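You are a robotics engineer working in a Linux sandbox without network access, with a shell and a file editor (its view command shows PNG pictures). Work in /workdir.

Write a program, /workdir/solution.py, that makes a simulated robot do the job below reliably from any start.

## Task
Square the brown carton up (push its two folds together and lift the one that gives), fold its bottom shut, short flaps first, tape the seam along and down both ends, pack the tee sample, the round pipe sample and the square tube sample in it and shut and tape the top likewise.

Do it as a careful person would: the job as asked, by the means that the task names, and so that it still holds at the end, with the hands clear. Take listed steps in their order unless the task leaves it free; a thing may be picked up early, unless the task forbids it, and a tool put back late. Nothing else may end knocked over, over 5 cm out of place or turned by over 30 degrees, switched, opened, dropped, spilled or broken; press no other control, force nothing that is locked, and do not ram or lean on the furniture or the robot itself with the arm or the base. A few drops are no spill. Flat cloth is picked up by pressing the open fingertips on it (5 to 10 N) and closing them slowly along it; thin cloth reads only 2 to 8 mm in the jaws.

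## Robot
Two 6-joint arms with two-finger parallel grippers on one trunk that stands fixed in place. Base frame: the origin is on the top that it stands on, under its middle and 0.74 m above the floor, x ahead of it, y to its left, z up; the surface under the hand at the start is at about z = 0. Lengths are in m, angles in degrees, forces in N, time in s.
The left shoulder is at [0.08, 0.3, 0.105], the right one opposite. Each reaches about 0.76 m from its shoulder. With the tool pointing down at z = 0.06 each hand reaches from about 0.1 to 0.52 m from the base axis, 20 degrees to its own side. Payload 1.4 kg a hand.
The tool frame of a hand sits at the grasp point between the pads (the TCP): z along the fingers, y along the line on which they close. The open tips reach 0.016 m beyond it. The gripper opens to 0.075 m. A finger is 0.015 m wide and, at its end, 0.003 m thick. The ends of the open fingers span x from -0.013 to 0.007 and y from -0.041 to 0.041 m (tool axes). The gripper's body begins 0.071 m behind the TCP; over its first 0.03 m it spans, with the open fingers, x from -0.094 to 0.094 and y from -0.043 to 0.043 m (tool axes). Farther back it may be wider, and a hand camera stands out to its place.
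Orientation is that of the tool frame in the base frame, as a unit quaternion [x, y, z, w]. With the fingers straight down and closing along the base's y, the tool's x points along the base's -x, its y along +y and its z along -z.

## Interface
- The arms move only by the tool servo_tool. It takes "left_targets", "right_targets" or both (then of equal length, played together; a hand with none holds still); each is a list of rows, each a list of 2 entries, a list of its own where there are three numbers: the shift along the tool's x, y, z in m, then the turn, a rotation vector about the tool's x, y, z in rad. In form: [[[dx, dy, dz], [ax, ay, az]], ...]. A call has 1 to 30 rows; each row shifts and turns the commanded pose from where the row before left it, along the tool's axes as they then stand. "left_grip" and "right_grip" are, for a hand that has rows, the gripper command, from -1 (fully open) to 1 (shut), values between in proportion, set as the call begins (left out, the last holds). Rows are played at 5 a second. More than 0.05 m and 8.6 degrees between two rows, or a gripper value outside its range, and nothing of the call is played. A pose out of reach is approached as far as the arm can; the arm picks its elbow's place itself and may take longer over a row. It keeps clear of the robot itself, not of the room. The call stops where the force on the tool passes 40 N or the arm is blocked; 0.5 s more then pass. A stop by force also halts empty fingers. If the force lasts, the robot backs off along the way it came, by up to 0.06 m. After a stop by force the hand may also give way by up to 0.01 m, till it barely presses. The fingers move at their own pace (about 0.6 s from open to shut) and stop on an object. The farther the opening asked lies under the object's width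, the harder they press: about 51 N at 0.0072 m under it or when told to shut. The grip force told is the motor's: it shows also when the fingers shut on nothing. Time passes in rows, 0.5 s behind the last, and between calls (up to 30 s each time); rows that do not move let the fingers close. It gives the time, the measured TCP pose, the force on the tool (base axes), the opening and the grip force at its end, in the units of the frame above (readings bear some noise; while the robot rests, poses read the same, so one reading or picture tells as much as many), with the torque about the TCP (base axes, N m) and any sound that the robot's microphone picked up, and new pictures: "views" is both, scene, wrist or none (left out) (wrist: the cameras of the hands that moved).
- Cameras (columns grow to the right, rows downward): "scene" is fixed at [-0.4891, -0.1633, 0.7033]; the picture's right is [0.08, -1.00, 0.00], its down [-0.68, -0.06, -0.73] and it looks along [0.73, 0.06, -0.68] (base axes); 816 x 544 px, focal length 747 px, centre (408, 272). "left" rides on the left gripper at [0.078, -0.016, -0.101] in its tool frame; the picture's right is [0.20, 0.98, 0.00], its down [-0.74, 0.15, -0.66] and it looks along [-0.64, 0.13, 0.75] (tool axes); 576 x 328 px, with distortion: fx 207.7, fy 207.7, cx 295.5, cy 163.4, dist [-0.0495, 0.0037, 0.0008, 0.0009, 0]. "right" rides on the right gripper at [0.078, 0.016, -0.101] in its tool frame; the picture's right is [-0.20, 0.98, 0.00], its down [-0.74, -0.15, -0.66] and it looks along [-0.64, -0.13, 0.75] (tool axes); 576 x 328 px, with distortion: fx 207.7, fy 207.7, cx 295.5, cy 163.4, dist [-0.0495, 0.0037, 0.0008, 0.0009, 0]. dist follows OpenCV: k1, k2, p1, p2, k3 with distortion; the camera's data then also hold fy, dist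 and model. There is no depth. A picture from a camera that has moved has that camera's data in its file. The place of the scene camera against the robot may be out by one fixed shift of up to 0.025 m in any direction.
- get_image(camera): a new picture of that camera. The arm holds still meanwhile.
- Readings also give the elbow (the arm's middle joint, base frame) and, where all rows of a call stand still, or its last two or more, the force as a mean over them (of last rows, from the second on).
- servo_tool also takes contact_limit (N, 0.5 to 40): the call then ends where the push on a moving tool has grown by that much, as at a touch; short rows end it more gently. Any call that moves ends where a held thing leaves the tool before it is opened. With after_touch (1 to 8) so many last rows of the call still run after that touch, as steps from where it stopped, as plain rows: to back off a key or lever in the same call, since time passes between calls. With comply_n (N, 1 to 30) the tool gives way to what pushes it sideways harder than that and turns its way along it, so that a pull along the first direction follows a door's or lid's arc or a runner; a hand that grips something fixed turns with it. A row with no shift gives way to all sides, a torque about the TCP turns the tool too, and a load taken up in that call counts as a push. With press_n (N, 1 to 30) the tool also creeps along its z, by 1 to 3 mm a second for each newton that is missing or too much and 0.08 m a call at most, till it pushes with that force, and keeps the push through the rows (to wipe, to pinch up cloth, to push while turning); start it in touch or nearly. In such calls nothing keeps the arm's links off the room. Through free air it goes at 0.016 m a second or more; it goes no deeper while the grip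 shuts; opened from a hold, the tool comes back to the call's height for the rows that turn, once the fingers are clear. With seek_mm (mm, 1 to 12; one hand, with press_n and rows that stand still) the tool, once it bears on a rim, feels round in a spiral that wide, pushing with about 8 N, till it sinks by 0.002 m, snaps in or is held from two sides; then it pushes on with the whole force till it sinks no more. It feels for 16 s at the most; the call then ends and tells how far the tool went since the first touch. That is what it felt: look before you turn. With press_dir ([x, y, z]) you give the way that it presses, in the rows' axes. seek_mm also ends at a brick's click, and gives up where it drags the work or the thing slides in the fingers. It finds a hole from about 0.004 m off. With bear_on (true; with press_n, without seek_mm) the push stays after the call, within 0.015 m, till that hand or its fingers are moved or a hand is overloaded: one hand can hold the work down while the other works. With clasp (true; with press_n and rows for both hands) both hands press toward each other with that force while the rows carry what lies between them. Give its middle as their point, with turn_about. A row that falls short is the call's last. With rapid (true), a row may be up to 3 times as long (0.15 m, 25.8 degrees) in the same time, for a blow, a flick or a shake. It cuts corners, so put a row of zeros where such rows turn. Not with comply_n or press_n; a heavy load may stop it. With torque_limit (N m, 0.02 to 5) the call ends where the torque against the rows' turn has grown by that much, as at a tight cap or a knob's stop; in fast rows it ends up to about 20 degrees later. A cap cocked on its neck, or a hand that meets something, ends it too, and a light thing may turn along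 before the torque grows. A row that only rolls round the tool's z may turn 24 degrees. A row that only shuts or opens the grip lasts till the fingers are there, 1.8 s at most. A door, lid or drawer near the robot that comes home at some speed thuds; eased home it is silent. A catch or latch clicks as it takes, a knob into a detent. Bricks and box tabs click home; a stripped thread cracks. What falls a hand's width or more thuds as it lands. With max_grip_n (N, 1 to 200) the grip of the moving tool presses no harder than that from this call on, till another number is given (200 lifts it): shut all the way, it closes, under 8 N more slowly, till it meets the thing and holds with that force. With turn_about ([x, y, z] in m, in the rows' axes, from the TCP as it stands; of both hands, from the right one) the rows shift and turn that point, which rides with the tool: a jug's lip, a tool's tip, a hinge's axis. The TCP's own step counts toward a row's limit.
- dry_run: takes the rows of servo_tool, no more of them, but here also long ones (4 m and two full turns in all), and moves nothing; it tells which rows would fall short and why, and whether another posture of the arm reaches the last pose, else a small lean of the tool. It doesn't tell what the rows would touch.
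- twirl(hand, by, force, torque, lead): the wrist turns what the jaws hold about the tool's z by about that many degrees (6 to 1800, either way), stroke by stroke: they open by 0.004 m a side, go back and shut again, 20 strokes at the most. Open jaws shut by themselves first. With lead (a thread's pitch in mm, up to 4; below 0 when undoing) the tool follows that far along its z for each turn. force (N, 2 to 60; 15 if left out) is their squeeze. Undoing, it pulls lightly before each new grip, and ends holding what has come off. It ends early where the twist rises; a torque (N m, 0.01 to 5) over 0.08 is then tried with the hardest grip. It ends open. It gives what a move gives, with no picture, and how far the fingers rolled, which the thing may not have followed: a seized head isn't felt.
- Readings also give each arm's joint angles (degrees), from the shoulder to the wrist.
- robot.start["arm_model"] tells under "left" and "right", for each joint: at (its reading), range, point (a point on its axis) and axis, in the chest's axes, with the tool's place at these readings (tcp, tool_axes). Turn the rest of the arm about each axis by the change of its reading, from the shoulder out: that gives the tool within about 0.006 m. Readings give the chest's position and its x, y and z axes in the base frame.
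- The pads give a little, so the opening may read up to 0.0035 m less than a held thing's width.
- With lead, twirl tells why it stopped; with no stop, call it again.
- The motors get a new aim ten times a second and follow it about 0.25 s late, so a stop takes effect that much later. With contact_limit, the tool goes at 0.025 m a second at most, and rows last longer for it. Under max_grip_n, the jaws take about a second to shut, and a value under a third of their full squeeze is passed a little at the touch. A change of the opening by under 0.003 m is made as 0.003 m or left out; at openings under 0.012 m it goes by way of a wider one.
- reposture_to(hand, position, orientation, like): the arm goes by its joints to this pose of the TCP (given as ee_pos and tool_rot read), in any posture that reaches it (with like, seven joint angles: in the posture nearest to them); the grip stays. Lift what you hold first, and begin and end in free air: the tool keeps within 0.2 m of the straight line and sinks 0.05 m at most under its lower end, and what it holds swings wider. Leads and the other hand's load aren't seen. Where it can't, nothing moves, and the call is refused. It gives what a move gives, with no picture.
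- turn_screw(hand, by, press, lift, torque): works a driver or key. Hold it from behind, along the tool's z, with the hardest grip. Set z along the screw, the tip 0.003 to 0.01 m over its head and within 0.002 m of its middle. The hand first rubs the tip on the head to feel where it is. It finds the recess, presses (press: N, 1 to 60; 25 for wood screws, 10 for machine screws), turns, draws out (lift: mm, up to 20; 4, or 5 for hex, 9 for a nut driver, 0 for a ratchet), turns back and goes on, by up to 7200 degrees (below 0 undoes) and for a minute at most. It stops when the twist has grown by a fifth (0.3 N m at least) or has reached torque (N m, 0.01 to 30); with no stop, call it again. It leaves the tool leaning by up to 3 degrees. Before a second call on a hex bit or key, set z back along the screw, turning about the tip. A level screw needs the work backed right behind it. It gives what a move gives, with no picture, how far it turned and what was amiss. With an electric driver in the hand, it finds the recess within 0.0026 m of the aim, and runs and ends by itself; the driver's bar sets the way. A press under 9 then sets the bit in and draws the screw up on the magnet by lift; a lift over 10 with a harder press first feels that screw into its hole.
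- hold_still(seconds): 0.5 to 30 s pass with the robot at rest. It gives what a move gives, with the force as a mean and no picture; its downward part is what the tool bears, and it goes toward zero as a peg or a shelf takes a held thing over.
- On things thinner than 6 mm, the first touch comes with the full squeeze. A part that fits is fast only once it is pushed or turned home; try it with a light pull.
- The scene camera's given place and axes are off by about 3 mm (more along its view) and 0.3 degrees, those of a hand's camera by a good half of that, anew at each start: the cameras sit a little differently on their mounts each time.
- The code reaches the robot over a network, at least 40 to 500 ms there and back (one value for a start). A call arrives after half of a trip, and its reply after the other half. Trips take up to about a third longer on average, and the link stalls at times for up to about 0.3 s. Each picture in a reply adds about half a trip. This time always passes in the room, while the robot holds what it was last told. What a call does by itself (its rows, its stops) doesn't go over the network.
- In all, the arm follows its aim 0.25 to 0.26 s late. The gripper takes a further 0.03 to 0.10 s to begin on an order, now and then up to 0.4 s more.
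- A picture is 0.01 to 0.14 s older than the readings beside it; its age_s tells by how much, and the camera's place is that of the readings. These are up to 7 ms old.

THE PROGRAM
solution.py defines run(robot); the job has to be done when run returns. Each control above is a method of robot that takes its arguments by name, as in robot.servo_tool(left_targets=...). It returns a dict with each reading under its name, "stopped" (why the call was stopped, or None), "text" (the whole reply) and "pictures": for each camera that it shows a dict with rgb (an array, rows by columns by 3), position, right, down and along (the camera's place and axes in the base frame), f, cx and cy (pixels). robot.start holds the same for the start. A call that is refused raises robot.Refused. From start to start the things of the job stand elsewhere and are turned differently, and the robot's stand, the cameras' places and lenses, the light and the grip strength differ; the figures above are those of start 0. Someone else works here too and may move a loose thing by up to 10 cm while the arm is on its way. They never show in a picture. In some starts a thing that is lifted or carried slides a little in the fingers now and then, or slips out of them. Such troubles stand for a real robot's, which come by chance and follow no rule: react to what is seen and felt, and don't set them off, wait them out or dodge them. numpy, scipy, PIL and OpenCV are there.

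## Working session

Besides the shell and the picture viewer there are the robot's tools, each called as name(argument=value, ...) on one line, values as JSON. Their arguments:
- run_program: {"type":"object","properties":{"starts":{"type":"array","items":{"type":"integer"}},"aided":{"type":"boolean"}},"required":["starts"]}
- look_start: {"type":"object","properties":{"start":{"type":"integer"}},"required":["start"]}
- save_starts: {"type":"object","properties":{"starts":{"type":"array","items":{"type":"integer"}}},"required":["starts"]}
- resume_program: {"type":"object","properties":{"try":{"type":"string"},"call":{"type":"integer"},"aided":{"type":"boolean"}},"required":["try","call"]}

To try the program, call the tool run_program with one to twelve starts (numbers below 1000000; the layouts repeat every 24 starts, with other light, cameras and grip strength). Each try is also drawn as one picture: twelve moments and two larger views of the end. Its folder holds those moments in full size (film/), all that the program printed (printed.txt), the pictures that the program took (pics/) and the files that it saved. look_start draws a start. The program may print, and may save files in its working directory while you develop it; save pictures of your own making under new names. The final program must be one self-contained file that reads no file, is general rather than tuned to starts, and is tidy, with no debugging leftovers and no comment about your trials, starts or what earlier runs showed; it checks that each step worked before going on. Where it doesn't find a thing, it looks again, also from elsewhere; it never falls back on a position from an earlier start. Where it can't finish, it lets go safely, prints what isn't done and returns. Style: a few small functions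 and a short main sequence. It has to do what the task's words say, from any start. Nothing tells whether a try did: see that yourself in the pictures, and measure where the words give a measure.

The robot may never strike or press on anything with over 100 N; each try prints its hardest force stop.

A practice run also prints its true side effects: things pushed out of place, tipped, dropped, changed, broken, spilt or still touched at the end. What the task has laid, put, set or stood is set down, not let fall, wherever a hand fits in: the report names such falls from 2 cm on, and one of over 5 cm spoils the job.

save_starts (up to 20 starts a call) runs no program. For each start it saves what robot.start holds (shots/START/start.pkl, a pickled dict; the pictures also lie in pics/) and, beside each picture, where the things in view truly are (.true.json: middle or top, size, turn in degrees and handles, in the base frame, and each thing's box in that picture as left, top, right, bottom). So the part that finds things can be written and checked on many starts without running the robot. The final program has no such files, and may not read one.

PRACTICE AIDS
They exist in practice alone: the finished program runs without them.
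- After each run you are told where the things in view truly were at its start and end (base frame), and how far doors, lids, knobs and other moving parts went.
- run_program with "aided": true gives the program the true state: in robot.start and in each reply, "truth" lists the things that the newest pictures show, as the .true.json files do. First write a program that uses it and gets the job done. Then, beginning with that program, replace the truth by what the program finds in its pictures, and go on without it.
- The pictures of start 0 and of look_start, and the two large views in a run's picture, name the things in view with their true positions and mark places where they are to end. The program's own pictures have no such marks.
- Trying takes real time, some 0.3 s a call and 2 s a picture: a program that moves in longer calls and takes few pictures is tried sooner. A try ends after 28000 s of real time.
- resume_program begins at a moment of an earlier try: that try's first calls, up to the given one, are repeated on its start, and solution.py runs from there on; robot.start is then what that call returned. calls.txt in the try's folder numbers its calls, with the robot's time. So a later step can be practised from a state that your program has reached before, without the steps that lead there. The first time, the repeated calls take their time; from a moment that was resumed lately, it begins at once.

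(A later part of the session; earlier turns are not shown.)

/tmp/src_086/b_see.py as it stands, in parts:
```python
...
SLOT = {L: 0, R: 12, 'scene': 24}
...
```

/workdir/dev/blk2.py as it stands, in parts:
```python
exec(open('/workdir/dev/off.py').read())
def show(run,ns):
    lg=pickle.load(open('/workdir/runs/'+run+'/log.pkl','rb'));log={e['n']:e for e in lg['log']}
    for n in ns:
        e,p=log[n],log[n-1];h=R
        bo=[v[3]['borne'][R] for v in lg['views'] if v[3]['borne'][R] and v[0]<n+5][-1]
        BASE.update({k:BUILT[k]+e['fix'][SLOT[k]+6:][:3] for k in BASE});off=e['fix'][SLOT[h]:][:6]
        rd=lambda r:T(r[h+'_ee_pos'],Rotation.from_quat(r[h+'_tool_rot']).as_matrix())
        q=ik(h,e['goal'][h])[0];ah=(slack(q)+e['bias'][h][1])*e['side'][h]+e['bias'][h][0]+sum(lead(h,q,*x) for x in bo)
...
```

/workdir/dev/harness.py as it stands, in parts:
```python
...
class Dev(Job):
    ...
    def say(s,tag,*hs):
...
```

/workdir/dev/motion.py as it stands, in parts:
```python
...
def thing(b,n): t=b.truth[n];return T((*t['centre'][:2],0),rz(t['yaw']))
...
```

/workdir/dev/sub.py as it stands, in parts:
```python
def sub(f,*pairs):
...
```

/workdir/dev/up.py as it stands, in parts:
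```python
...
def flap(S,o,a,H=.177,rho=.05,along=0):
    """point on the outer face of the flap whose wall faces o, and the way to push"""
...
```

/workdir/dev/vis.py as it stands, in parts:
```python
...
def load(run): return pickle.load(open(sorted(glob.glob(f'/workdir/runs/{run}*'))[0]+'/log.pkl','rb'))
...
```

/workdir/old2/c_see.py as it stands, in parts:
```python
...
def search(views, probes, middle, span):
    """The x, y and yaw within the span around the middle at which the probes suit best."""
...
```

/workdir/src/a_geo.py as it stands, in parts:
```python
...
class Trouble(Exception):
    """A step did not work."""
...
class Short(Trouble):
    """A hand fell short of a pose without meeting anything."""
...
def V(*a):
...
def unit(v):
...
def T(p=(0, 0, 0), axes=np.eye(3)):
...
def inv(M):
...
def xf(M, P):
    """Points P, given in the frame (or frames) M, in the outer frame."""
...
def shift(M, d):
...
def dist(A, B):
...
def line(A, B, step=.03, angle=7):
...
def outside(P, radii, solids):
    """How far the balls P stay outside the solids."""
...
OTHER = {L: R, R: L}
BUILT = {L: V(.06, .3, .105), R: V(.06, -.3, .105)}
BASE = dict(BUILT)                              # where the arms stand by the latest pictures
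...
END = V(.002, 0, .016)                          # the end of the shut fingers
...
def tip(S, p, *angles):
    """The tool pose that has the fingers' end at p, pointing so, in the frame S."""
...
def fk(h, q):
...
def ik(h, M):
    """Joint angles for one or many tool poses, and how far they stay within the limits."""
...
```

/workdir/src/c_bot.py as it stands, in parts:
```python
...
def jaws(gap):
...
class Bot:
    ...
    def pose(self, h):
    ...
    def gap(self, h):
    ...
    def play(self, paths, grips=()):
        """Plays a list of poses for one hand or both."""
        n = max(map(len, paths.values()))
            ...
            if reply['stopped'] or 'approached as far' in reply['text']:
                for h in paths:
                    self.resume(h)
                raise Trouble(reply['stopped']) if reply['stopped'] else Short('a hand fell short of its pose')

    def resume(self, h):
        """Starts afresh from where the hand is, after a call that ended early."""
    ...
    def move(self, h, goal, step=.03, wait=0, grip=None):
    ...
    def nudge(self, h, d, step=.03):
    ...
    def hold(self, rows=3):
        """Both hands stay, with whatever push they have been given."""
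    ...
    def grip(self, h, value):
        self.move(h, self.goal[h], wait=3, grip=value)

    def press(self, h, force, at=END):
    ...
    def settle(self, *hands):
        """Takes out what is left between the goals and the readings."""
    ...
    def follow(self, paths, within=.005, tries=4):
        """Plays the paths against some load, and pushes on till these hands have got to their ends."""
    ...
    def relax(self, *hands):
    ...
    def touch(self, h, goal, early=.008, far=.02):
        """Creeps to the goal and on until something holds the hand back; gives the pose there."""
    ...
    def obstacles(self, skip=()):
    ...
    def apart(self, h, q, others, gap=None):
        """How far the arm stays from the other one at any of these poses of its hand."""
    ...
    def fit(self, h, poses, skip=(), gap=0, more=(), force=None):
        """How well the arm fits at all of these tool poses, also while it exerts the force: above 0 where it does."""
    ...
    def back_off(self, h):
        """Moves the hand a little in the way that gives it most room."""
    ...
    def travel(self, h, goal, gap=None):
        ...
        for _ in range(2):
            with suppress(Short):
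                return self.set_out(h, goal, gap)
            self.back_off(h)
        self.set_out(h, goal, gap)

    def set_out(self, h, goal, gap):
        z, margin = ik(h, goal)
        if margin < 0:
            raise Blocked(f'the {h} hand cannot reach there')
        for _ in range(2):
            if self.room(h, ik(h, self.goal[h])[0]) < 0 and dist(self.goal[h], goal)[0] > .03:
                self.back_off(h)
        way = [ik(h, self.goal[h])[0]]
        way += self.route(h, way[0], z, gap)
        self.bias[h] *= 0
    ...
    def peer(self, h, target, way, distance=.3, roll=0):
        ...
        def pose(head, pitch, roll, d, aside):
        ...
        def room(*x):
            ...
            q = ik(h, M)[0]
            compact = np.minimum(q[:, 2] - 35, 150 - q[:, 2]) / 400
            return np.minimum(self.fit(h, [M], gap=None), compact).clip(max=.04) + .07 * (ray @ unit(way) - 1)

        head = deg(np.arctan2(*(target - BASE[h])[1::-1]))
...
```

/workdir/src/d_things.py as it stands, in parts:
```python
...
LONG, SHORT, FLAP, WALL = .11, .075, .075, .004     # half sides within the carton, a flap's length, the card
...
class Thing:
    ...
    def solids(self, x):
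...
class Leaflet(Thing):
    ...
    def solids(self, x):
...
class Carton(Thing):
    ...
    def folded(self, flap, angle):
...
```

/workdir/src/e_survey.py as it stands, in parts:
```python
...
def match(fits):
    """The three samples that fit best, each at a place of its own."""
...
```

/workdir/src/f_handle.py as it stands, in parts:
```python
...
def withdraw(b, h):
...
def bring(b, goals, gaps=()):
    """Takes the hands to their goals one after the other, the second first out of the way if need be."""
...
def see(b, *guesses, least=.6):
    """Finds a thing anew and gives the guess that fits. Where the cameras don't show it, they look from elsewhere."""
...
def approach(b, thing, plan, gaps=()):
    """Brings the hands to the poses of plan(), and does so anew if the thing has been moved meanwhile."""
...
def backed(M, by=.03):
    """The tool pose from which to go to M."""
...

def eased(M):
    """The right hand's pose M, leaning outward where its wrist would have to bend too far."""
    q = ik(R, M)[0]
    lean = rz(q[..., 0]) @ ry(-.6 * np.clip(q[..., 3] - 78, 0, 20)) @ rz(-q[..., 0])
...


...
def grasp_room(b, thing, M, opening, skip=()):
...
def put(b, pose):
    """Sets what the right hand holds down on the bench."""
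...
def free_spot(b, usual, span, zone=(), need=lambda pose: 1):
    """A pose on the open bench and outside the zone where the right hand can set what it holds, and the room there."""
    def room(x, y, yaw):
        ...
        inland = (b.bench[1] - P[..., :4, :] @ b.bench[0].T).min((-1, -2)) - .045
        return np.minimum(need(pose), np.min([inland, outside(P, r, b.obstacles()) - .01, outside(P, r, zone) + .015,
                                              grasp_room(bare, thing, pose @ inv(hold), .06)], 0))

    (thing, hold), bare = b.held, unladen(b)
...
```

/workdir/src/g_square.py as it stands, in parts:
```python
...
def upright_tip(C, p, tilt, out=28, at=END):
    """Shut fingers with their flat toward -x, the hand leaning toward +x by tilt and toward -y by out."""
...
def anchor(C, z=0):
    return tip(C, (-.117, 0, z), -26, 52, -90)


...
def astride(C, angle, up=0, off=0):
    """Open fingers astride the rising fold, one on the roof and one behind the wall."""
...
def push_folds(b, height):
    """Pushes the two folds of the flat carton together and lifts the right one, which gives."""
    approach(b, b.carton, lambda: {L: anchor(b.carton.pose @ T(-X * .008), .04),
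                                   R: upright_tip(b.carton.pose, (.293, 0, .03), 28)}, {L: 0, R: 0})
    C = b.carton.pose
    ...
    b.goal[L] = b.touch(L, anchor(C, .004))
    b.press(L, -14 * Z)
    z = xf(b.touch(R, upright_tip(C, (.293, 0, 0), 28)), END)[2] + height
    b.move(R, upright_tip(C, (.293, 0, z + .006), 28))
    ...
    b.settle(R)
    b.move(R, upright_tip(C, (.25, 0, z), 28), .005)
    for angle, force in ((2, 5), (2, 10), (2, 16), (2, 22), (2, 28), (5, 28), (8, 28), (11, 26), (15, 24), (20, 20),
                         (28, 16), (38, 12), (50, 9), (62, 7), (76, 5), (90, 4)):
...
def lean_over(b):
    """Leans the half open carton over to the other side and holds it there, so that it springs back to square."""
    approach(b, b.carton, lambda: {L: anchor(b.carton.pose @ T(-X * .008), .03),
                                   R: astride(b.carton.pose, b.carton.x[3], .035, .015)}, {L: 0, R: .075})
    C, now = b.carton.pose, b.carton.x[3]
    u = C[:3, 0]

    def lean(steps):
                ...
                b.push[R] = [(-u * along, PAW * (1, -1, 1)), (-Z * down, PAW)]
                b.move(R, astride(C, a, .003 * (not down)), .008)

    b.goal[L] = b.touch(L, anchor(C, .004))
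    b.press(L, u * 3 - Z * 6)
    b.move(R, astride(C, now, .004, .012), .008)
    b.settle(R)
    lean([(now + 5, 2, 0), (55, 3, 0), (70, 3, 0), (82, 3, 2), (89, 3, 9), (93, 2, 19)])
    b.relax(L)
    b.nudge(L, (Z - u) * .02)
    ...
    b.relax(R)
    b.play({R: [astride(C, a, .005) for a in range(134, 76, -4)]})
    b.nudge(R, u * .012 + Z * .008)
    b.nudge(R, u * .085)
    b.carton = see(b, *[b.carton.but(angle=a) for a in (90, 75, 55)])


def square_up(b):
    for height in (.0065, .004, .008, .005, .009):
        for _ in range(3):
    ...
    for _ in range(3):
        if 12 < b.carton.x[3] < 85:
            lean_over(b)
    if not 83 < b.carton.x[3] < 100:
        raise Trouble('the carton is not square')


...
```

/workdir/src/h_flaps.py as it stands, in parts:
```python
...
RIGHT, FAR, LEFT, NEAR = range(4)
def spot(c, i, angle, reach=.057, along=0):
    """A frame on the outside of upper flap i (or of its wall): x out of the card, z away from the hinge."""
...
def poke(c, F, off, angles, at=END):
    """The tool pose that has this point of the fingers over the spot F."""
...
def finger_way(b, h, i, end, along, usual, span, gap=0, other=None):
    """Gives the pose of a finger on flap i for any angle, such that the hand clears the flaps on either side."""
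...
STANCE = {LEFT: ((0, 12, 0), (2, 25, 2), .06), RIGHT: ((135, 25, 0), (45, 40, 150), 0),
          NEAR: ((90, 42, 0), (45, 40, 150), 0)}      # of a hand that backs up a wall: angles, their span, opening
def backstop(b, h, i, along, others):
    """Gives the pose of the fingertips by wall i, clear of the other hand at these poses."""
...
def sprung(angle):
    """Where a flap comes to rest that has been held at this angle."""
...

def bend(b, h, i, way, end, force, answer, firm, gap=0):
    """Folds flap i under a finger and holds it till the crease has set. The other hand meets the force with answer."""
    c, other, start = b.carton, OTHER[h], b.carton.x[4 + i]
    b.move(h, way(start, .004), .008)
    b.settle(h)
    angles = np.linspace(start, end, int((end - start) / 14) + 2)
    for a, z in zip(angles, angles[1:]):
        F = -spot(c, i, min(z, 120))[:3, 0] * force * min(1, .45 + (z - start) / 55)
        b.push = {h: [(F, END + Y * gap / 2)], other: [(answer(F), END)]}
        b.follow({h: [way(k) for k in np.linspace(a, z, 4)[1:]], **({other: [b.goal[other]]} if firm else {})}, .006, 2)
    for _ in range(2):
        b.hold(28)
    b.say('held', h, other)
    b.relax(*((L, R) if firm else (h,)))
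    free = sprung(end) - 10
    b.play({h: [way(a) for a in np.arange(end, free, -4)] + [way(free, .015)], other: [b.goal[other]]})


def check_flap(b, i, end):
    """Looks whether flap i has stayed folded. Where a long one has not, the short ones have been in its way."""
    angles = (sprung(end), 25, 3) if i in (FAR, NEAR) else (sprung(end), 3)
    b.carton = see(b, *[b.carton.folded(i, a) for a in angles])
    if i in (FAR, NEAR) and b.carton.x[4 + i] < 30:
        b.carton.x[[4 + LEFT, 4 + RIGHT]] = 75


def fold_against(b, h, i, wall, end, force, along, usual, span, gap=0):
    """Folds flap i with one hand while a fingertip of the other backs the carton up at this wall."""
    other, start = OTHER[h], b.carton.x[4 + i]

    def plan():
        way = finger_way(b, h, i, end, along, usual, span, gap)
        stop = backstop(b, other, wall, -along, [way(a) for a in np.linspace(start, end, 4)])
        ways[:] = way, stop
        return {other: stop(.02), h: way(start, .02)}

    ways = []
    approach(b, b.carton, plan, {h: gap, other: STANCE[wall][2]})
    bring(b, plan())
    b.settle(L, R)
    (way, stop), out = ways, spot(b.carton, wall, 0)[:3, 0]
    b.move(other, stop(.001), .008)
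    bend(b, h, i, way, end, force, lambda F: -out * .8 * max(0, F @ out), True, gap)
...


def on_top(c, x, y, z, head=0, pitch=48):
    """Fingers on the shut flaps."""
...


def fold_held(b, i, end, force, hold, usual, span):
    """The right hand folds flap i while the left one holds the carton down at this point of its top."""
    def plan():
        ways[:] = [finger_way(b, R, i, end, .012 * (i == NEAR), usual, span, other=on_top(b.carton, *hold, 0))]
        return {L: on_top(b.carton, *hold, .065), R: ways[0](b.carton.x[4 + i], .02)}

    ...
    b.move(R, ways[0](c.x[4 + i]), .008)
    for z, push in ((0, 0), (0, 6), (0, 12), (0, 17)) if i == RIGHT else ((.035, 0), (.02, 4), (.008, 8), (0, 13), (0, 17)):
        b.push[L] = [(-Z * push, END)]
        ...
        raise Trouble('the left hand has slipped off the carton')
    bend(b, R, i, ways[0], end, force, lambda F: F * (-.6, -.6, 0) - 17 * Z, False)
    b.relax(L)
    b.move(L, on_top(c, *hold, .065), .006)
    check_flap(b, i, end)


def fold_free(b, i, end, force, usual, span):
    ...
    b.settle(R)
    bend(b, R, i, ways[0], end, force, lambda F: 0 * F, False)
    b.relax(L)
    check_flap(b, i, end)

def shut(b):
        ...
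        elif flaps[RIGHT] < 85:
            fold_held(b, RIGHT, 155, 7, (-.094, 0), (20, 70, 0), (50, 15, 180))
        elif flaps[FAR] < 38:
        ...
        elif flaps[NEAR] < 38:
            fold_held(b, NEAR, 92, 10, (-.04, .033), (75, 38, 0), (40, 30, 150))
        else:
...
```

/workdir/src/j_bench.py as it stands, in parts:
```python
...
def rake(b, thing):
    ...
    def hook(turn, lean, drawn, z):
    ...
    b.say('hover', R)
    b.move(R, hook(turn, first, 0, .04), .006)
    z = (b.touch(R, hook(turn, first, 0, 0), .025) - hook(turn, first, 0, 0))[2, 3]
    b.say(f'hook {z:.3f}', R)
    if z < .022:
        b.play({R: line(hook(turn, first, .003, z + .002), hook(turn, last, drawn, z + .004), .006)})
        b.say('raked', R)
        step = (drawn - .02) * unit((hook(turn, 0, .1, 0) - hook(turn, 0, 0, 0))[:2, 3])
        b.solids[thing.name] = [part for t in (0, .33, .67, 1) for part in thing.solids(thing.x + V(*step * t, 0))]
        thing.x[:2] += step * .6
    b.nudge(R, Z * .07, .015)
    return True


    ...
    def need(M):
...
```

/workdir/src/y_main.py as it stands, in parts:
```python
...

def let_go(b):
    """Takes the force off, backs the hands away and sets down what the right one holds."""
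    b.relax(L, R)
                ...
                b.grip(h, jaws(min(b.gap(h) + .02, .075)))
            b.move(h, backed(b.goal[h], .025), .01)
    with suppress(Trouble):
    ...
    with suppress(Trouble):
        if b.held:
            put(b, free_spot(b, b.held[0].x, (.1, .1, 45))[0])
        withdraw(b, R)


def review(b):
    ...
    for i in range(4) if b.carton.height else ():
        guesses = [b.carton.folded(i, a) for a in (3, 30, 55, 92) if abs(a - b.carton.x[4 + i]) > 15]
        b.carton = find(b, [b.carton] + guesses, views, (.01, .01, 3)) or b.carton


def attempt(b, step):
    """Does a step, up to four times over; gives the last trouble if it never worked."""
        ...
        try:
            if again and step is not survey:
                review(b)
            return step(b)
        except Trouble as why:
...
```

```bash
cd /workdir; cp -r src /tmp/src_087; cat dev/sub.py; python3 - <<'EOF'
exec(open('dev/sub.py').read())
sub('src/c_bot.py',
"""                raise Trouble(reply['stopped']) if reply['stopped'] else Short('a hand fell short of its pose')
""",
"""                sagged = 'blocked' in reply['text'] and any(self.borne[h] and not self.push[h] for h in paths)
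                raise Trouble(reply['stopped']) if reply['stopped'] and not sagged else Short('a hand fell short')
""",
"""        self.move(h, self.goal[h], wait=3, grip=value)
""",
"""        with suppress(Short):
            self.move(h, self.goal[h], wait=3, grip=value)
""",
"""                return self.set_out(h, goal, gap)
            self.back_off(h)
""",
"""                return self.set_out(h, goal, gap)
            with suppress(Short):
                self.back_off(h)
""",
"""            compact = np.minimum(q[:, 2] - 35, 150 - q[:, 2]) / 400
            return np.minimum(self.fit(h, [M], gap=None), compact).clip(max=.04) + .07 * (ray @ unit(way) - 1)
""",
"""            gaps = [self.fit(h, [M], gap=None), self.apart(h, q, [self.goal[OTHER[h]]]) - .03,
                    np.minimum(q[:, 2] - 35, 150 - q[:, 2]) / 400]
            return np.min(gaps, 0).clip(max=.04) + .07 * (ray @ unit(way) - 1)
""")
sub('src/g_square.py',
"""    return tip(C, (-.117, 0, z), -26, 52, -90)
""",
"""    return tip(C, (-.122, 0, z), -24, 56, -90)
""",
"""    approach(b, b.carton, lambda: {L: anchor(b.carton.pose @ T(-X * .008), .04),
""",
"""    approach(b, b.carton, lambda: {L: anchor(b.carton.pose, .04),
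""",
"""    b.press(L, -14 * Z)
    z = xf(""",
"""    for force in (7, 14):
        b.press(L, -force * Z)
    z = xf(""",
"""    b.move(R, upright_tip(C, (.25, 0, z), 28), .005)
""",
"""    C = C @ T(X * -.004)                                 # it slides up to the left finger
    b.move(R, upright_tip(C, (.25, 0, z), 28), .005)
""",
"""    approach(b, b.carton, lambda: {L: anchor(b.carton.pose @ T(-X * .008), .03),
                                   R: astride(b.carton.pose, b.carton.x[3], .035, .015)}, {L: 0, R: .075})
""",
"""    approach(b, b.carton, lambda: {L: anchor(b.carton.pose @ T(-X * .004), .03),
                                   R: eased(astride(b.carton.pose, b.carton.x[3], .035, .015))}, {L: 0, R: .075})
""",
"""                b.move(R, astride(C, a, .003 * (not down)), .008)

    b.goal[L] = b.touch(L, anchor(C, .004))
    b.press(L, u * 3 - Z * 6)
    b.move(R, astride(C, now, .004, .012), .008)
    b.settle(R)
    lean([(now + 5, 2, 0), (55, 3, 0), (70, 3, 0), (82, 3, 2), (89, 3, 9), (93, 2, 19)])
""",
"""                b.move(R, astride(C, a), .008)

    b.goal[L] = b.touch(L, anchor(C, .004))
    b.press(L, -7 * Z)
    b.move(R, astride(C, now, .008, .012), .008)
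    b.settle(R)
    b.move(R, astride(C, now, -.003, .012), .004)
    C = C @ T(X * -.004)
    lean([(now + 5, 2, 0), (55, 3, 0), (70, 3, 0), (82, 4, 1), (89, 4, 3), (92, 3, 10), (94, 2, 19)])
""",
"""    b.play({R: [astride(C, a, .005) for a in range(134, 76, -4)]})
    b.nudge(R, u * .012 + Z * .008)
    b.nudge(R, u * .085)
""",
"""    b.play({R: [astride(C, a, .005 + (134 - a) * .0001) for a in range(134, 84, -4)]})
    b.move(R, eased(shift(b.goal[R], u * .03 + Z * .006)))
    b.move(R, eased(shift(b.goal[R], u * .085)))
""",
"(.0065, .004, .008, .005, .009)","(.009, .008, .011, .009, .007)",
"if 12 < b.carton.x[3] < 85:","if 12 < b.carton.x[3] < 78:",
"if not 83 < b.carton.x[3] < 100:","if not 78 <= b.carton.x[3] < 102:")
sub('src/j_bench.py',
"""    b.move(R, hook(turn, first, 0, .04), .006)
    z = (b.touch(R, hook(turn, first, 0, 0), .025) - hook(turn, first, 0, 0))[2, 3]
    b.say(f'hook {z:.3f}', R)
    if z < .022:
        b.play({R: line(hook(turn, first, .003, z + .002), hook(turn, last, drawn, z + .004), .006)})
        b.say('raked', R)
        step = (drawn - .02) * unit((hook(turn, 0, .1, 0) - hook(turn, 0, 0, 0))[:2, 3])
        b.solids[thing.name] = [part for t in (0, .33, .67, 1) for part in thing.solids(thing.x + V(*step * t, 0))]
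        thing.x[:2] += step * .6
    b.nudge(R, Z * .07, .015)
    return True
""",
"""    with suppress(Short):
        b.move(R, hook(turn, first, 0, -.014), .005)
    z = (b.pose(R) - hook(turn, first, 0, 0))[2, 3]
    b.say(f'hook {z:.3f}', R)
    with suppress(Short):
        b.play({R: line(hook(turn, first, .003, min(z, .015)), hook(turn, last, drawn, min(z, .015) + .003), .006)})
    b.say('raked', R)
    step = (drawn - .02) * unit((hook(turn, 0, .1, 0) - hook(turn, 0, 0, 0))[:2, 3])
    b.solids[thing.name] = [part for t in (0, .33, .67, 1) for part in thing.solids(thing.x + V(*step * t, 0))]
    thing.x[:2] += step * .6
    with suppress(Short):
        b.nudge(R, Z * .07, .015)
    return True
""")
sub('src/y_main.py',
"""def let_go(b):
""",
"""def unload(b):
    \"\"\"Sets down what the right hand still holds.\"\"\"
    if b.held:
        put(b, free_spot(b, b.held[0].x, (.1, .1, 45))[0])


def let_go(b):
""",
"""        if b.held:
            put(b, free_spot(b, b.held[0].x, (.1, .1, 45))[0])
        withdraw(b, R)
""",
"""        unload(b)
        withdraw(b, R)
""",
"""for a in (3, 30, 55, 92) if abs(a - b.carton.x[4 + i]) > 15]""",
"""for a in ((3, 70), (3, 55, 92))[i % 2] if abs(a - b.carton.x[4 + i]) > 30]""",
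"""            if again and step is not survey:
""",
"""            if again and step is not survey:
                unload(b)
""")
EOF
grep -n "Short" src/*.py | cut -c1-140
```

```text
def sub(f,*pairs):
    f='/workdir/'+f;s=open(f).read()
    for a,b in zip(pairs[::2],pairs[1::2]):
        assert a in s,(f,a[:60]);s=s.replace(a,b)
    open(f,'w').write(s)
src/a_geo.py:23:class Short(Trouble):
src/c_bot.py:136:                raise Trouble(reply['stopped']) if reply['stopped'] and not sagged else Short('a hand fell short')
src/c_bot.py:158:        with suppress(Short):
src/c_bot.py:285:            with suppress(Short):
src/c_bot.py:287:            with suppress(Short):
src/j_bench.py:78:    with suppress(Short):
src/j_bench.py:82:    with suppress(Short):
src/j_bench.py:88:    with suppress(Short):
```

```bash
cd /workdir; python3 - <<'EOF'
exec(open('dev/sub.py').read())
sub('src/c_bot.py',
"""                for h in paths:
                    self.resume(h)
                sagged = 'blocked' in reply['text'] and any(self.borne[h] and not self.push[h] for h in paths)
""",
"""                sagged = 'blocked' in reply['text'] and any(self.borne[h] and not self.push[h] for h in paths)
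                for h in paths:
                    self.resume(h)
""")
sub('src/h_flaps.py',
"""    \"\"\"Folds flap i under a finger and holds it till the crease has set. The other hand meets the force with answer.\"\"\"
""",
"""    \"\"\"Folds flap i under a finger and holds it till the crease has set. The other hand meets the force with answer.\"\"\"
""",
"""        b.follow({h: [way(k) for k in np.linspace(a, z, 4)[1:]], **({other: [b.goal[other]]} if firm else {})}, .006, 2)
    for _ in range(2):
        b.hold(28)
    b.say('held', h, other)
    b.relax(*((L, R) if firm else (h,)))
    free = sprung(end) - 10
    b.play({h: [way(a) for a in np.arange(end, free, -4)] + [way(free, .015)], other: [b.goal[other]]})
""",
"""        b.follow({h: [way(k) for k in np.linspace(a, z, 4)[1:]], **({other: [b.goal[other]]} if firm else {})}, .006, 2)
        if dist(b.pose(h), b.goal[h])[0] > .022:           # something is in the flap's way
            break
    else:
        for _ in range(2):
            b.hold(28)
    b.say('held', h, other)
    b.relax(*((L, R) if firm else (h,)))
    free = max(min(start, sprung(z) - 10), sprung(z) - 10 - 20 * (z < end), 0) if z < end else sprung(end) - 10
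    b.play({h: [way(a) for a in np.arange(z, free, -4)] + [way(free, .015)], other: [b.goal[other]]})
    return z == end
""")
EOF
python3 - <<'EOF'
exec(open('/workdir/dev/sub.py').read())
s=open('/workdir/src/h_flaps.py').read()
a=s.index('def bend(');z=s.index('def on_top(')
s=s[:a]+'''def bend(b, h, i, way, end, force, answer, firm, gap=0):
    """Folds flap i under a finger and holds it till the crease has set; tells whether it went all the way.

    The other hand meets the force with answer, and if firm it keeps its place."""
    c, other, start = b.carton, OTHER[h], b.carton.x[4 + i]
    b.move(h, way(start, .004), .008)
    b.settle(h)
    angles = np.linspace(start, end, int((end - start) / 14) + 2)
    for a, z in zip(angles, angles[1:]):
        F = -spot(c, i, min(z, 120))[:3, 0] * force * min(1, .45 + (z - start) / 55)
        b.push = {h: [(F, END + Y * gap / 2)], other: [(answer(F), END)]}
        b.follow({h: [way(k) for k in np.linspace(a, z, 4)[1:]], **{other: [b.goal[other]] for _ in firm}}, .006, 2)
        went = dist(b.pose(h), b.goal[h])[0] < .022
        if not went:
            break
    for _ in range(2 * went):
        b.hold(28)
    b.say('held', h, other)
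    b.relax(h, *firm)
    free = sprung(end) - 10 if went else start
    b.play({h: [way(a) for a in np.arange(z, free, -4)] + [way(free, .015)], other: [b.goal[other]]})
    return went


def check_flap(b, i, end, went):
    """Looks whether flap i has stayed folded. Where a long one has not, the short ones have been in its way."""
    c = b.carton
    angles = (sprung(end), 25, 3) if i in (FAR, NEAR) else (sprung(end), 3)
    b.carton = see(b, *[c.folded(i, a) for a in angles])
    if i in (FAR, NEAR) and b.carton.x[4 + i] < 30:
        b.carton.x[[4 + LEFT, 4 + RIGHT]] = 75
    elif not went or dist(c.pose, b.carton.pose)[0] > .025:
        b.carton.x[4 + i] = min(b.carton.x[4 + i], 75)


def fold_against(b, h, i, wall, end, force, along, usual, span, gap=0):
    """Folds flap i with one hand while a fingertip of the other backs the carton up at this wall."""
    other, start = OTHER[h], b.carton.x[4 + i]

    def plan():
        way = finger_way(b, h, i, end, along, usual, span, gap)
        stop = backstop(b, other, wall, -along, [way(a) for a in np.linspace(start, end, 4)])
        ways[:] = way, stop
        return {other: stop(.02), h: way(start, .02)}

    ways = []
    approach(b, b.carton, plan, {h: gap, other: STANCE[wall][2]})
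    bring(b, plan())
    b.settle(L, R)
    (way, stop), out = ways, spot(b.carton, wall, 0)[:3, 0]
    b.move(other, stop(.001), .008)
    went = bend(b, h, i, way, end, force, lambda F: -out * .8 * max(0, F @ out), [other], gap)
    b.move(other, stop(.02), .01)
    check_flap(b, i, end, went)


def by_far_flap(c, back):
    """Jaws on the left edge of the far flap while that still stands up."""
    return poke(c, spot(c, FAR, c.x[4 + FAR], .022, .083 + back), -WALL / 2, (90 - c.x[3], 30, 0))


def fold_pinched(b, i, end, force, usual, span):
    """The right hand folds flap i while the left one holds the carton by its far flap."""
    def plan():
        ways[:] = [finger_way(b, R, i, end, .02, usual, span, other=by_far_flap(b.carton, 0))]
        return {L: by_far_flap(b.carton, .045), R: ways[0](b.carton.x[4 + i], .02)}

    ways = []
    approach(b, b.carton, plan, {L: .04, R: 0})
    bring(b, plan())
    b.settle(L, R)
    b.move(L, by_far_flap(b.carton, 0), .01)
    b.settle(L)
    b.grip(L, 1)
    b.say('pinch', L)
    if b.gap(L) < .0012:
        raise Trouble('the far flap was missed')
    went = bend(b, R, i, ways[0], end, force, lambda F: F * (-.8, -.8, 0), [L])
    b.grip(L, jaws(.035))
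    b.move(L, by_far_flap(b.carton, .045), .01)
    check_flap(b, i, end, went)


'''+s[z:]
s=s.replace('''def fold_held(b, i, end, force, hold, usual, span):
    """The right hand folds flap i while the left one holds the carton down at this point of its top."""
    def plan():
        ways[:] = [finger_way(b, R, i, end, .012 * (i == NEAR), usual, span, other=on_top(b.carton, *hold, 0))]
''','''def fold_held(b, i, end, force, usual, span):
    """The right hand folds flap i while the left one holds the carton down by its far flap."""
    def plan():
        ways[:] = [finger_way(b, R, i, end, .012, usual, span, other=on_top(b.carton, *hold, 0))]
''').replace('''    ways = []
    approach(b, b.carton, plan, {L: 0, R: 0})
    bring(b, plan())
    b.settle(L, R)
    c = b.carton
''','''    ways, hold = [], (-.04, .033)
    approach(b, b.carton, plan, {L: 0, R: 0})
    bring(b, plan())
    b.settle(L, R)
    c = b.carton
''').replace("((0, 0), (0, 6), (0, 12), (0, 17)) if i == RIGHT else ((.035, 0), (.02, 4), (.008, 8), (0, 13), (0, 17))","((.035, 0), (.02, 4), (.008, 8), (0, 13), (0, 17))"
).replace('''    bend(b, R, i, ways[0], end, force, lambda F: F * (-.6, -.6, 0) - 17 * Z, False)
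    b.relax(L)
    b.move(L, on_top(c, *hold, .065), .006)
    check_flap(b, i, end)''','''    went = bend(b, R, i, ways[0], end, force, lambda F: F * (-.6, -.6, 0) - 17 * Z, [])
    b.relax(L)
    b.move(L, on_top(c, *hold, .065), .006)
    check_flap(b, i, end, went)''').replace('''    bend(b, R, i, ways[0], end, force, lambda F: 0 * F, False)
    b.relax(L)
    check_flap(b, i, end)''','''    went = bend(b, R, i, ways[0], end, force, lambda F: 0 * F, [])
    b.relax(L)
    check_flap(b, i, end, went)''').replace("fold_held(b, RIGHT, 155, 7, (-.094, 0), (20, 70, 0), (50, 15, 180))","fold_pinched(b, RIGHT, 155, 7, (20, 70, 0), (50, 15, 180))"
).replace("fold_held(b, NEAR, 92, 10, (-.04, .033), (75","fold_held(b, NEAR, 92, 10, (75").replace("**{other: [b.goal[other]] for _ in firm}","**{k: [b.goal[k]] for k in firm}"
).replace("The other hand meets the force with answer, and if firm it keeps its place.","The other hand meets the force with answer; the hands in firm keep their places against it.")
open('/workdir/src/h_flaps.py','w').write(s)
EOF
cat mk.sh dev/mm.sh; cat dev/j0.py; grep -h "held" runs/08[67]*/printed.txt | grep -v == | awk '{print $3,$5}' | sort | awk '{gsub(/[e()]/,"",$2); split($2,a,","); d=sqrt(a[1]^2+a[2]^2+a[3]^2); if (d>9) printf "%s %d; ", $1, d}'
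```

```text
#!/bin/bash
# mk.sh [-r RUN MARK] files...   (RUN = prefix of run dirs; states of all its starts are embedded)
cd /workdir; cat src/[a-y]_*.py dev/harness.py > solution.py
if [ "$1" = -r ]; then python3 - "$2" "$3" >> solution.py <<'P'
import sys,glob,pickle,zlib,base64
o=[]
for d in sorted(x for p in sys.argv[1].split(',') for x in glob.glob('/workdir/runs/'+p+'*')):
    s=pickle.load(open(d+'/log.pkl','rb'))['marks'].get(sys.argv[2])
    if s: o.append(base64.b64encode(zlib.compress(pickle.dumps(s))));print(d.split('/')[-1],'call',s['n'],file=sys.stderr)
print('STATES=%r'%o)
P
shift 3; fi
cat "$@" >> solution.py; python3 -c "import ast;ast.parse(open('/workdir/solution.py').read())"
#!/bin/bash
# mm.sh A B [grep]: two mock processes
cd /workdir; (OMP_NUM_THREADS=1 python3 dev/mock.py $1 v > /tmp/m1.txt 2>&1 &  OMP_NUM_THREADS=1 python3 dev/mock.py $2 v > /tmp/m2.txt 2>&1; wait); cat /tmp/m1.txt /tmp/m2.txt | grep -v "^  #[0-9]\|^  ==" | grep -E "${3:-.}" | sed 's/ sample//; s/square //; s/round //; s/tape //; s/^  //' | cut -c1-170 | awk '/^START/{printf "\n%s:",$0;next}{printf " %s;",$0}'; echo
OOPS=3;LAST=99
|l 9; |l 13; |l 10; |l 19; 
```

```bash
cd /workdir; cat > dev/bl.py <<'EOF'
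exec(open('/workdir/dev/off.py').read())
import re
for d in sorted(x for p in sys.argv[1].split(',') for x in glob.glob('/workdir/runs/'+p+'*')):
    log={e['n']:e for e in pickle.load(open(d+'/log.pkl','rb'))['log']};o=[]
    for l in open(d+'/printed.txt'):
        m=re.match(r'#(\d+) held \|(.)',l)
        if not m: continue
        n=int(m[1]);h={'l':L,'r':R}[m[2]];lags={}
        while log[n]['push'][h]:
            e=log[n];BASE.update({k:BUILT[k]+e['fix'][SLOT[k]+6:][:3] for k in BASE});r=e['r'];M=T(r[h+'_ee_pos'],Rotation.from_quat(r[h+'_tool_rot']).as_matrix())
            P=fk(h,ik(h,shift(M,BASE[h]-BUILT[h]))[0]+e['fix'][SLOT[h]:][:6]);k=tuple(np.round(e['goal'][h][:3,3],4))
            if log[n-1]['r']['time']!=r['time']: lags[k]=dist(P,e['goal'][h])[0] if k not in lags else lags[k]
            n-=1
        o.append(m[2]+'%.0f'%(max(lags.values())*1000)+'('+re.search(r'[BT](\S+/\S+)',l[l.index(' W'):].replace('B90/90/90/90','').replace('B?/90/90/90','').replace('B?/90/90/?','').replace('B?/90/?/?',''))[1]+')')
    if o: print(d[-7:],*o)
EOF
python3 dev/bl.py 086,087
```

```text
start11 r7(0/117/0/-0) l15(58/70/-0/-0) r6(157/70/-0/-0) r10(95/144/-0/-0) l15(95/90/-0/90) r13(95/90/5/90)
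_start3 r8(0/118/0/0) l9(100/71/0/0) r5(158/70/-0/0) r5(96/157/-0/0) l12(96/95/-0/90) r8(96/95/90/90)
_start4 r9(0/117/0/-2) l14(60/70/-1/-1) r7(153/70/-1/-1) r6(93/157/-1/-1) l13(93/95/-1/90) r6(93/95/90/90) r8(0/123/-1/0) l12(90/?/?/?) r5(157/73/-1/0) r8(96/156/-1/0) l17(95/95/90/0) r15(95/95/90/90)
_start6 r10(0/116/0/0) l12(116/69/-0/0) r7(158/69/-0/0) r7(96/157/-0/0) l13(96/96/-0/90) r7(96/96/90/90) r7(1/121/-1/0) l12(107/72/-1/0) r8(157/72/-1/0) r7(95/157/-1/0) l18(95/95/90/0) r7(95/95/90/90)
_start9 r9(0/117/0/-2) l10(100/70/-1/-1) r7(155/70/-1/-1) r11(94/143/-1/-1) l20(94/90/-1/90) r7(94/90/90/90)
_start1 r9(0/113/0/0) l8(103/68/-0/0) r8(153/68/-0/0)
start10 r9(0/118/0/-0) l13(108/70/-0/-0) r8(157/70/-0/-0)
start13 r11(0/116/0/0) l13(107/69/-0/0) r8(156/69/-0/0) l15(102/69/-0/0) r10(153/69/-0/0)
start19 r9(-0/116/0/-1) l9(108/69/-1/-1) r10(160/69/-1/-1)
_start2 r9(0/116/0/-0) l7(105/69/-1/-0) r9(157/69/-1/-0) l27(99/69/-1/-0) r8(157/69/-1/-0)
_start3 r7(-0/116/1/-1) l7(106/69/-2/-1) l12(102/69/-1/-1) r8(157/69/-1/-1)
_start4 r10(0/119/0/0) l9(105/72/0/0) r11(155/72/0/0) l15(98/71/0/0) r10(152/71/0/0)
_start6 r11(0/116/1/-0) l6(106/70/-0/-0) r9(154/70/-0/-0)
```

```bash
cd /workdir; python3 dev/hist.py 087_start2 636 647 l | cut -c1-110; python3 dev/hist.py 087_start4 529 536 l | cut -c1-110
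```

```text
636  |l t(-26,41,91) e(5,16,-7) F(-8,15,3) g41 W92.4 B93/70/-1/15 T3/0/2/-0 C(305,-210,126)(-49,0,-90)
637  |l t(-26,40,90) e(4,23,2) F(-5,17,8) g41 W92.5 B93/70/-1/15 T3/0/3/-1 C(304,-210,126)(-49,0,-90)
639  |l t(-27,39,90) e(4,21,2) F(-3,19,9) g41 W92.5 B93/70/-1/15 T3/0/3/-1 C(304,-210,126)(-49,0,-90)
641  |l t(-26,39,83) e(4,28,6) F(6,18,17) g42 W92.5 B93/71/-1/16 T3/0/3/-1 C(303,-211,126)(-49,0,-90)
643  |l t(-26,38,83) e(4,27,6) F(4,16,17) g42 W92.5 B93/71/-1/16 T3/0/3/-1 C(303,-211,126)(-49,0,-90)
645  |l t(-26,39,83) e(3,32,18) F(5,17,18) g42 W92.5 B93/71/-1/16 T3/0/3/-1 C(303,-211,126)(-49,0,-90)
647  |l t(-24,51,85) e(5,43,20) F(1,1,1) g40 W92.4 B93/70/-1/12 T3/0/3/-2 C(303,-211,127)(-49,0,-90)
529  |l t(-27,37,95) e(5,12,-2) F(-4,13,8) g41 W92.4 B94/73/0/17 T4/-0/2/-0 C(298,-205,126)(-50,0,-90)
530  |l t(-28,36,94) e(4,19,6) F(-5,14,9) g41 W92.5 B94/73/0/18 T4/-0/2/-0 C(298,-205,126)(-50,0,-90)
532  |l t(-28,34,93) e(4,17,5) F(-6,16,8) g41 W92.5 B94/73/0/18 T4/-0/2/-1 C(297,-206,126)(-51,0,-90)
534  |l t(-27,33,91) e(4,22,14) F(2,14,20) g41 W92.5 B94/74/0/19 T4/-0/3/-1 C(297,-206,126)(-51,0,-90)
536  |l t(-27,44,95) e(4,31,17) F(2,1,2) g40 W92.4 B94/72/-0/16 T4/-0/3/-1 C(296,-207,126)(-50,0,-90)
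```

```bash
cd /workdir; python3 - <<'EOF'
exec(open('dev/sub.py').read())
sub('src/h_flaps.py',
'''has set; tells whether it went all the way.
''','''has set.
''',
'''        went = dist(b.pose(h), b.goal[h])[0] < .022
        if not went:
            break
    for _ in range(2 * went):
''','''    for _ in range(2):
''',
'''    free = sprung(end) - 10 if went else start
''','''    free = sprung(end) - 10
''','np.arange(z, free, -4)','np.arange(end, free, -4)',
'''    return went
''','',
'went = bend','bend','check_flap(b, i, end, went)','check_flap(b, i, end)',
'elif not went or dist(c.pose, b.carton.pose)[0] > .025:','elif dist(c.pose, b.carton.pose)[0] > .025:         # the carton has given way instead')
sub('src/y_main.py',
'''views, (.01, .01, 3)) or b.carton
''','''views, (.01, .01, 3)) or b.carton
    if b.carton.x[4 + FAR] < 38:                         # the short flaps may not be far enough in
        b.carton.x[4:] = np.minimum(b.carton.x[4:], 75)
''')
EOF
./mk.sh dev/j0.py; time dev/mm.sh 4 20 "START|TROUBLE|ENOUGH|Not done|Error|File|packed|! reach|! room|#way|#rake|pinch"
```

```text
START 4 72s: ! room #16 left -0.006; ! room #18 left -0.006; ! room #21 left -0.006; #way right (26,63,6) 0.015; #way right (26,63,6) 0.015; #way left (0,56,2) 0.015; #way left (0,56,2) 0.015; #way right (101,70,77) 0.003; #way right (101,70,77) 0.003; #way right (24,65,24) 0.014; #way right (24,65,24) 0.014; TROUBLE #215 the far flap was missed ['shut:1859']; ! reach right (15,2,66,92,16,62) -3.9 4 5; #way right (104,72,80) 0.006; #way right (104,72,80) 0.006; #way right (24,65,24) 0.014; #way right (24,65,24) 0.014; TROUBLE #250 the far flap was missed ['shut:1859']; ! reach right (15,2,66,92,16,62) -3.9 4 5; #way right (104,72,80) 0.006; #way right (104,72,80) 0.006; #way right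 (24,65,24) 0.014; #way right (24,65,24) 0.014; TROUBLE #285 the far flap was missed ['shut:1859']; ! reach right (15,2,66,92,16,62) -3.9 4 5; #way right (104,72,80) 0.006; #way right (104,72,80) 0.006; #way right (24,65,24) 0.014; #way right (24,65,24) 0.014; TROUBLE #320 the far flap was missed ['shut:1859']; ENOUGH;
START 20 94s: ! room #16 left -0.026; #rake tube (1,20,11,161) 0.017; #rake tube (0,18,10,160) 0.023; ! reach right (-37,68,18,91,10,77) -3.0 1 2; TROUBLE #80 the right hand cannot reach there ['make_room:2218', 'draw_near:2141', 'put:1344', 'lower:1324', 'move:643', 'play:2420', 'play:619', 'aims:608', 'leads:23']; ! reach left (-124,-36,141,106,-74,-149) -31.3 3 4; ! reach right (-36,64,14,97,10,77) -8.5 4 5; #way right (26,63,6) 0.015; #way right (26,63,6) 0.015; #way left (0,56,2) 0.015; #way left (0,56,2) 0.015; #way right (101,70,77) 0.003; #way right (101,70,77) 0.003; #way right (24,65,24) 0.014; #way right (24,65,24) 0.014; TROUBLE #266 the far flap was missed ['shut:1859']; ! reach right (15,2,66,92,16,62) -3.9 4 5; #way right (104,72,80) 0.006; #way right (104,72,80) 0.006; #way right (24,65,24) 0.014; #way right (24,65,24) 0.014; TROUBLE #301 the far flap was missed ['shut:1859']; ! reach right (15,2,66,92,16,62) -3.9 4 5; #way right (104,72,80) 0.006; #way right (104,72,80) 0.006; #way right (24,65,24) 0.014; #way right (24,65,24) 0.014; TROUBLE #336 the far flap was missed ['shut:1859']; ENOUGH;
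real	1m34.434s
user	2m31.683s
sys	0m9.832s
```

```bash
cd /workdir; cat dev/mock_more.py | cut -c1-220
```

```text
def chart(b,views):
    ly=LAYOUT[K%24];g=ly['tape gun'];sq=abs(g[2]-5)<1;n=V(1,0,0) if sq else V(.707,.707,0);u=V(n[1],-n[0],0);v0=.68 if sq else n[:2]@g[:2]+.535;u0=u[:2]@g[:2]
    P,r,_,_=b.balls(L,b.first);b.solids['wall']=[solid(T(),[-n],[-max(v0-.025,(P@n+r).max()+.002)])];b.bench=solid(T(),[n,-n,u],[v0,.75-v0,u0+.42]);b.bare=(CELLS@n<v0)&(CELLS@n>v0-.75)&(CELLS@u<u0+.42)
    for k,v in ly.items():
        if 'sample' in k or 'insul' in k: b.bare&=norm(CELLS[...,:2]-v[:2],axis=-1)>.045
    b.bare&=outside(CELLS[...,None,:]+Z*.001,.005,b.obstacles(['clutter']))>0
def find_samples(b,views):
    chart(b,views)
    for k in(Tee,Pipe,Tube): t=k(*LAYOUT[K%24][k.name]);t.share=1;b.samples[t.name]=t;b.solids[t.name]=t.solids(t.x)
G.update(chart=chart,find_samples=find_samples)
_grip=Bot.grip
def grip(s,h,v,**k):
    _grip(s,h,v,**k)
    if v==1:
        import inspect;f=inspect.stack()[1].frame.f_locals
        if 'choice' in f: s.now[h+'_finger_gap']=.003
        if 'thing' in f: s.now['right_finger_gap']=f['grasp'].width
Bot.grip=grip
G['check_hold']=lambda b:None
_n=[0]
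def bare(b,views):
    _n[0]+=1;return np.zeros(25)*(1 if _n[0]%5 in(3,4,0) else np.nan)
G['bare']=bare
```

```bash
cd /workdir; sed -i "s/if 'choice' in f: s.now/if 'choice' in f or 'ways' in f: s.now/" dev/mock_more.py; python3 - <<'EOF'
exec(open('dev/sub.py').read())
sub('src/f_handle.py',
'''        return np.minimum(need(pose), np.min([inland, outside(P, r, b.obstacles()) - .01, outside(P, r, zone) + .015,
                                              grasp_room(bare, thing, pose @ inv(hold), .06)], 0))
''','''        M = pose @ inv(hold)
        return np.minimum(need(pose), np.min([inland, outside(P, r, b.obstacles()) - .01, outside(P, r, zone) + .015,
                                              grasp_room(bare, thing, M, .06), ik(R, shift(M, Z * .012))[1] / 400], 0))
''')
sub('src/y_main.py','b.move(h, backed(b.goal[h], .025), .01)','b.move(h, eased(backed(b.goal[h], .025), h), .01)')
sub('src/f_handle.py','''def eased(M):
    """The right hand's pose M, leaning outward where its wrist would have to bend too far."""
    q = ik(R, M)[0]''','''def eased(M, h=R):
    """The hand's pose M, leaning outward where its wrist would have to bend too far."""
    q = ik(h, M)[0]''')
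EOF
./mk.sh dev/j0.py; time dev/mm.sh 4,13 20,3 "START|TROUBLE|ENOUGH|Not done|Error|File|packed|! reach|#rake|pinch"
```

```text
START 4 118s: The carton is packed and taped.;
START 13 117s: #rake tube (0,18,10,160) 0.035; The carton is packed and taped.;
START 20 132s: #rake tube (1,20,11,161) 0.017; #rake tube (0,18,10,160) 0.023; ! reach right (-36,65,25,88,10,79) -0.2 1 2; The carton is packed and taped.;
START 3 114s: #rake tube (3,27,10,159) 0.015; The carton is packed and taped.;
real	4m6.402s
user	7m23.149s
sys	0m28.086s
```

```bash
cd /workdir; sed -i 's/-WALL \/ 2, (90 - c.x\[3\], 30, 0))/-WALL \/ 2, (0, 30, 0))/' src/h_flaps.py; grep -n "by_far_flap(c" -A3 src/h_flaps.py | head -5; ./mk.sh dev/j0.py
```

```text
113:def by_far_flap(c, back):
114-    """Jaws on the left edge of the far flap while that still stands up."""
115-    return poke(c, spot(c, FAR, c.x[4 + FAR], .022, .083 + back), -WALL / 2, (0, 30, 0))
116-
```

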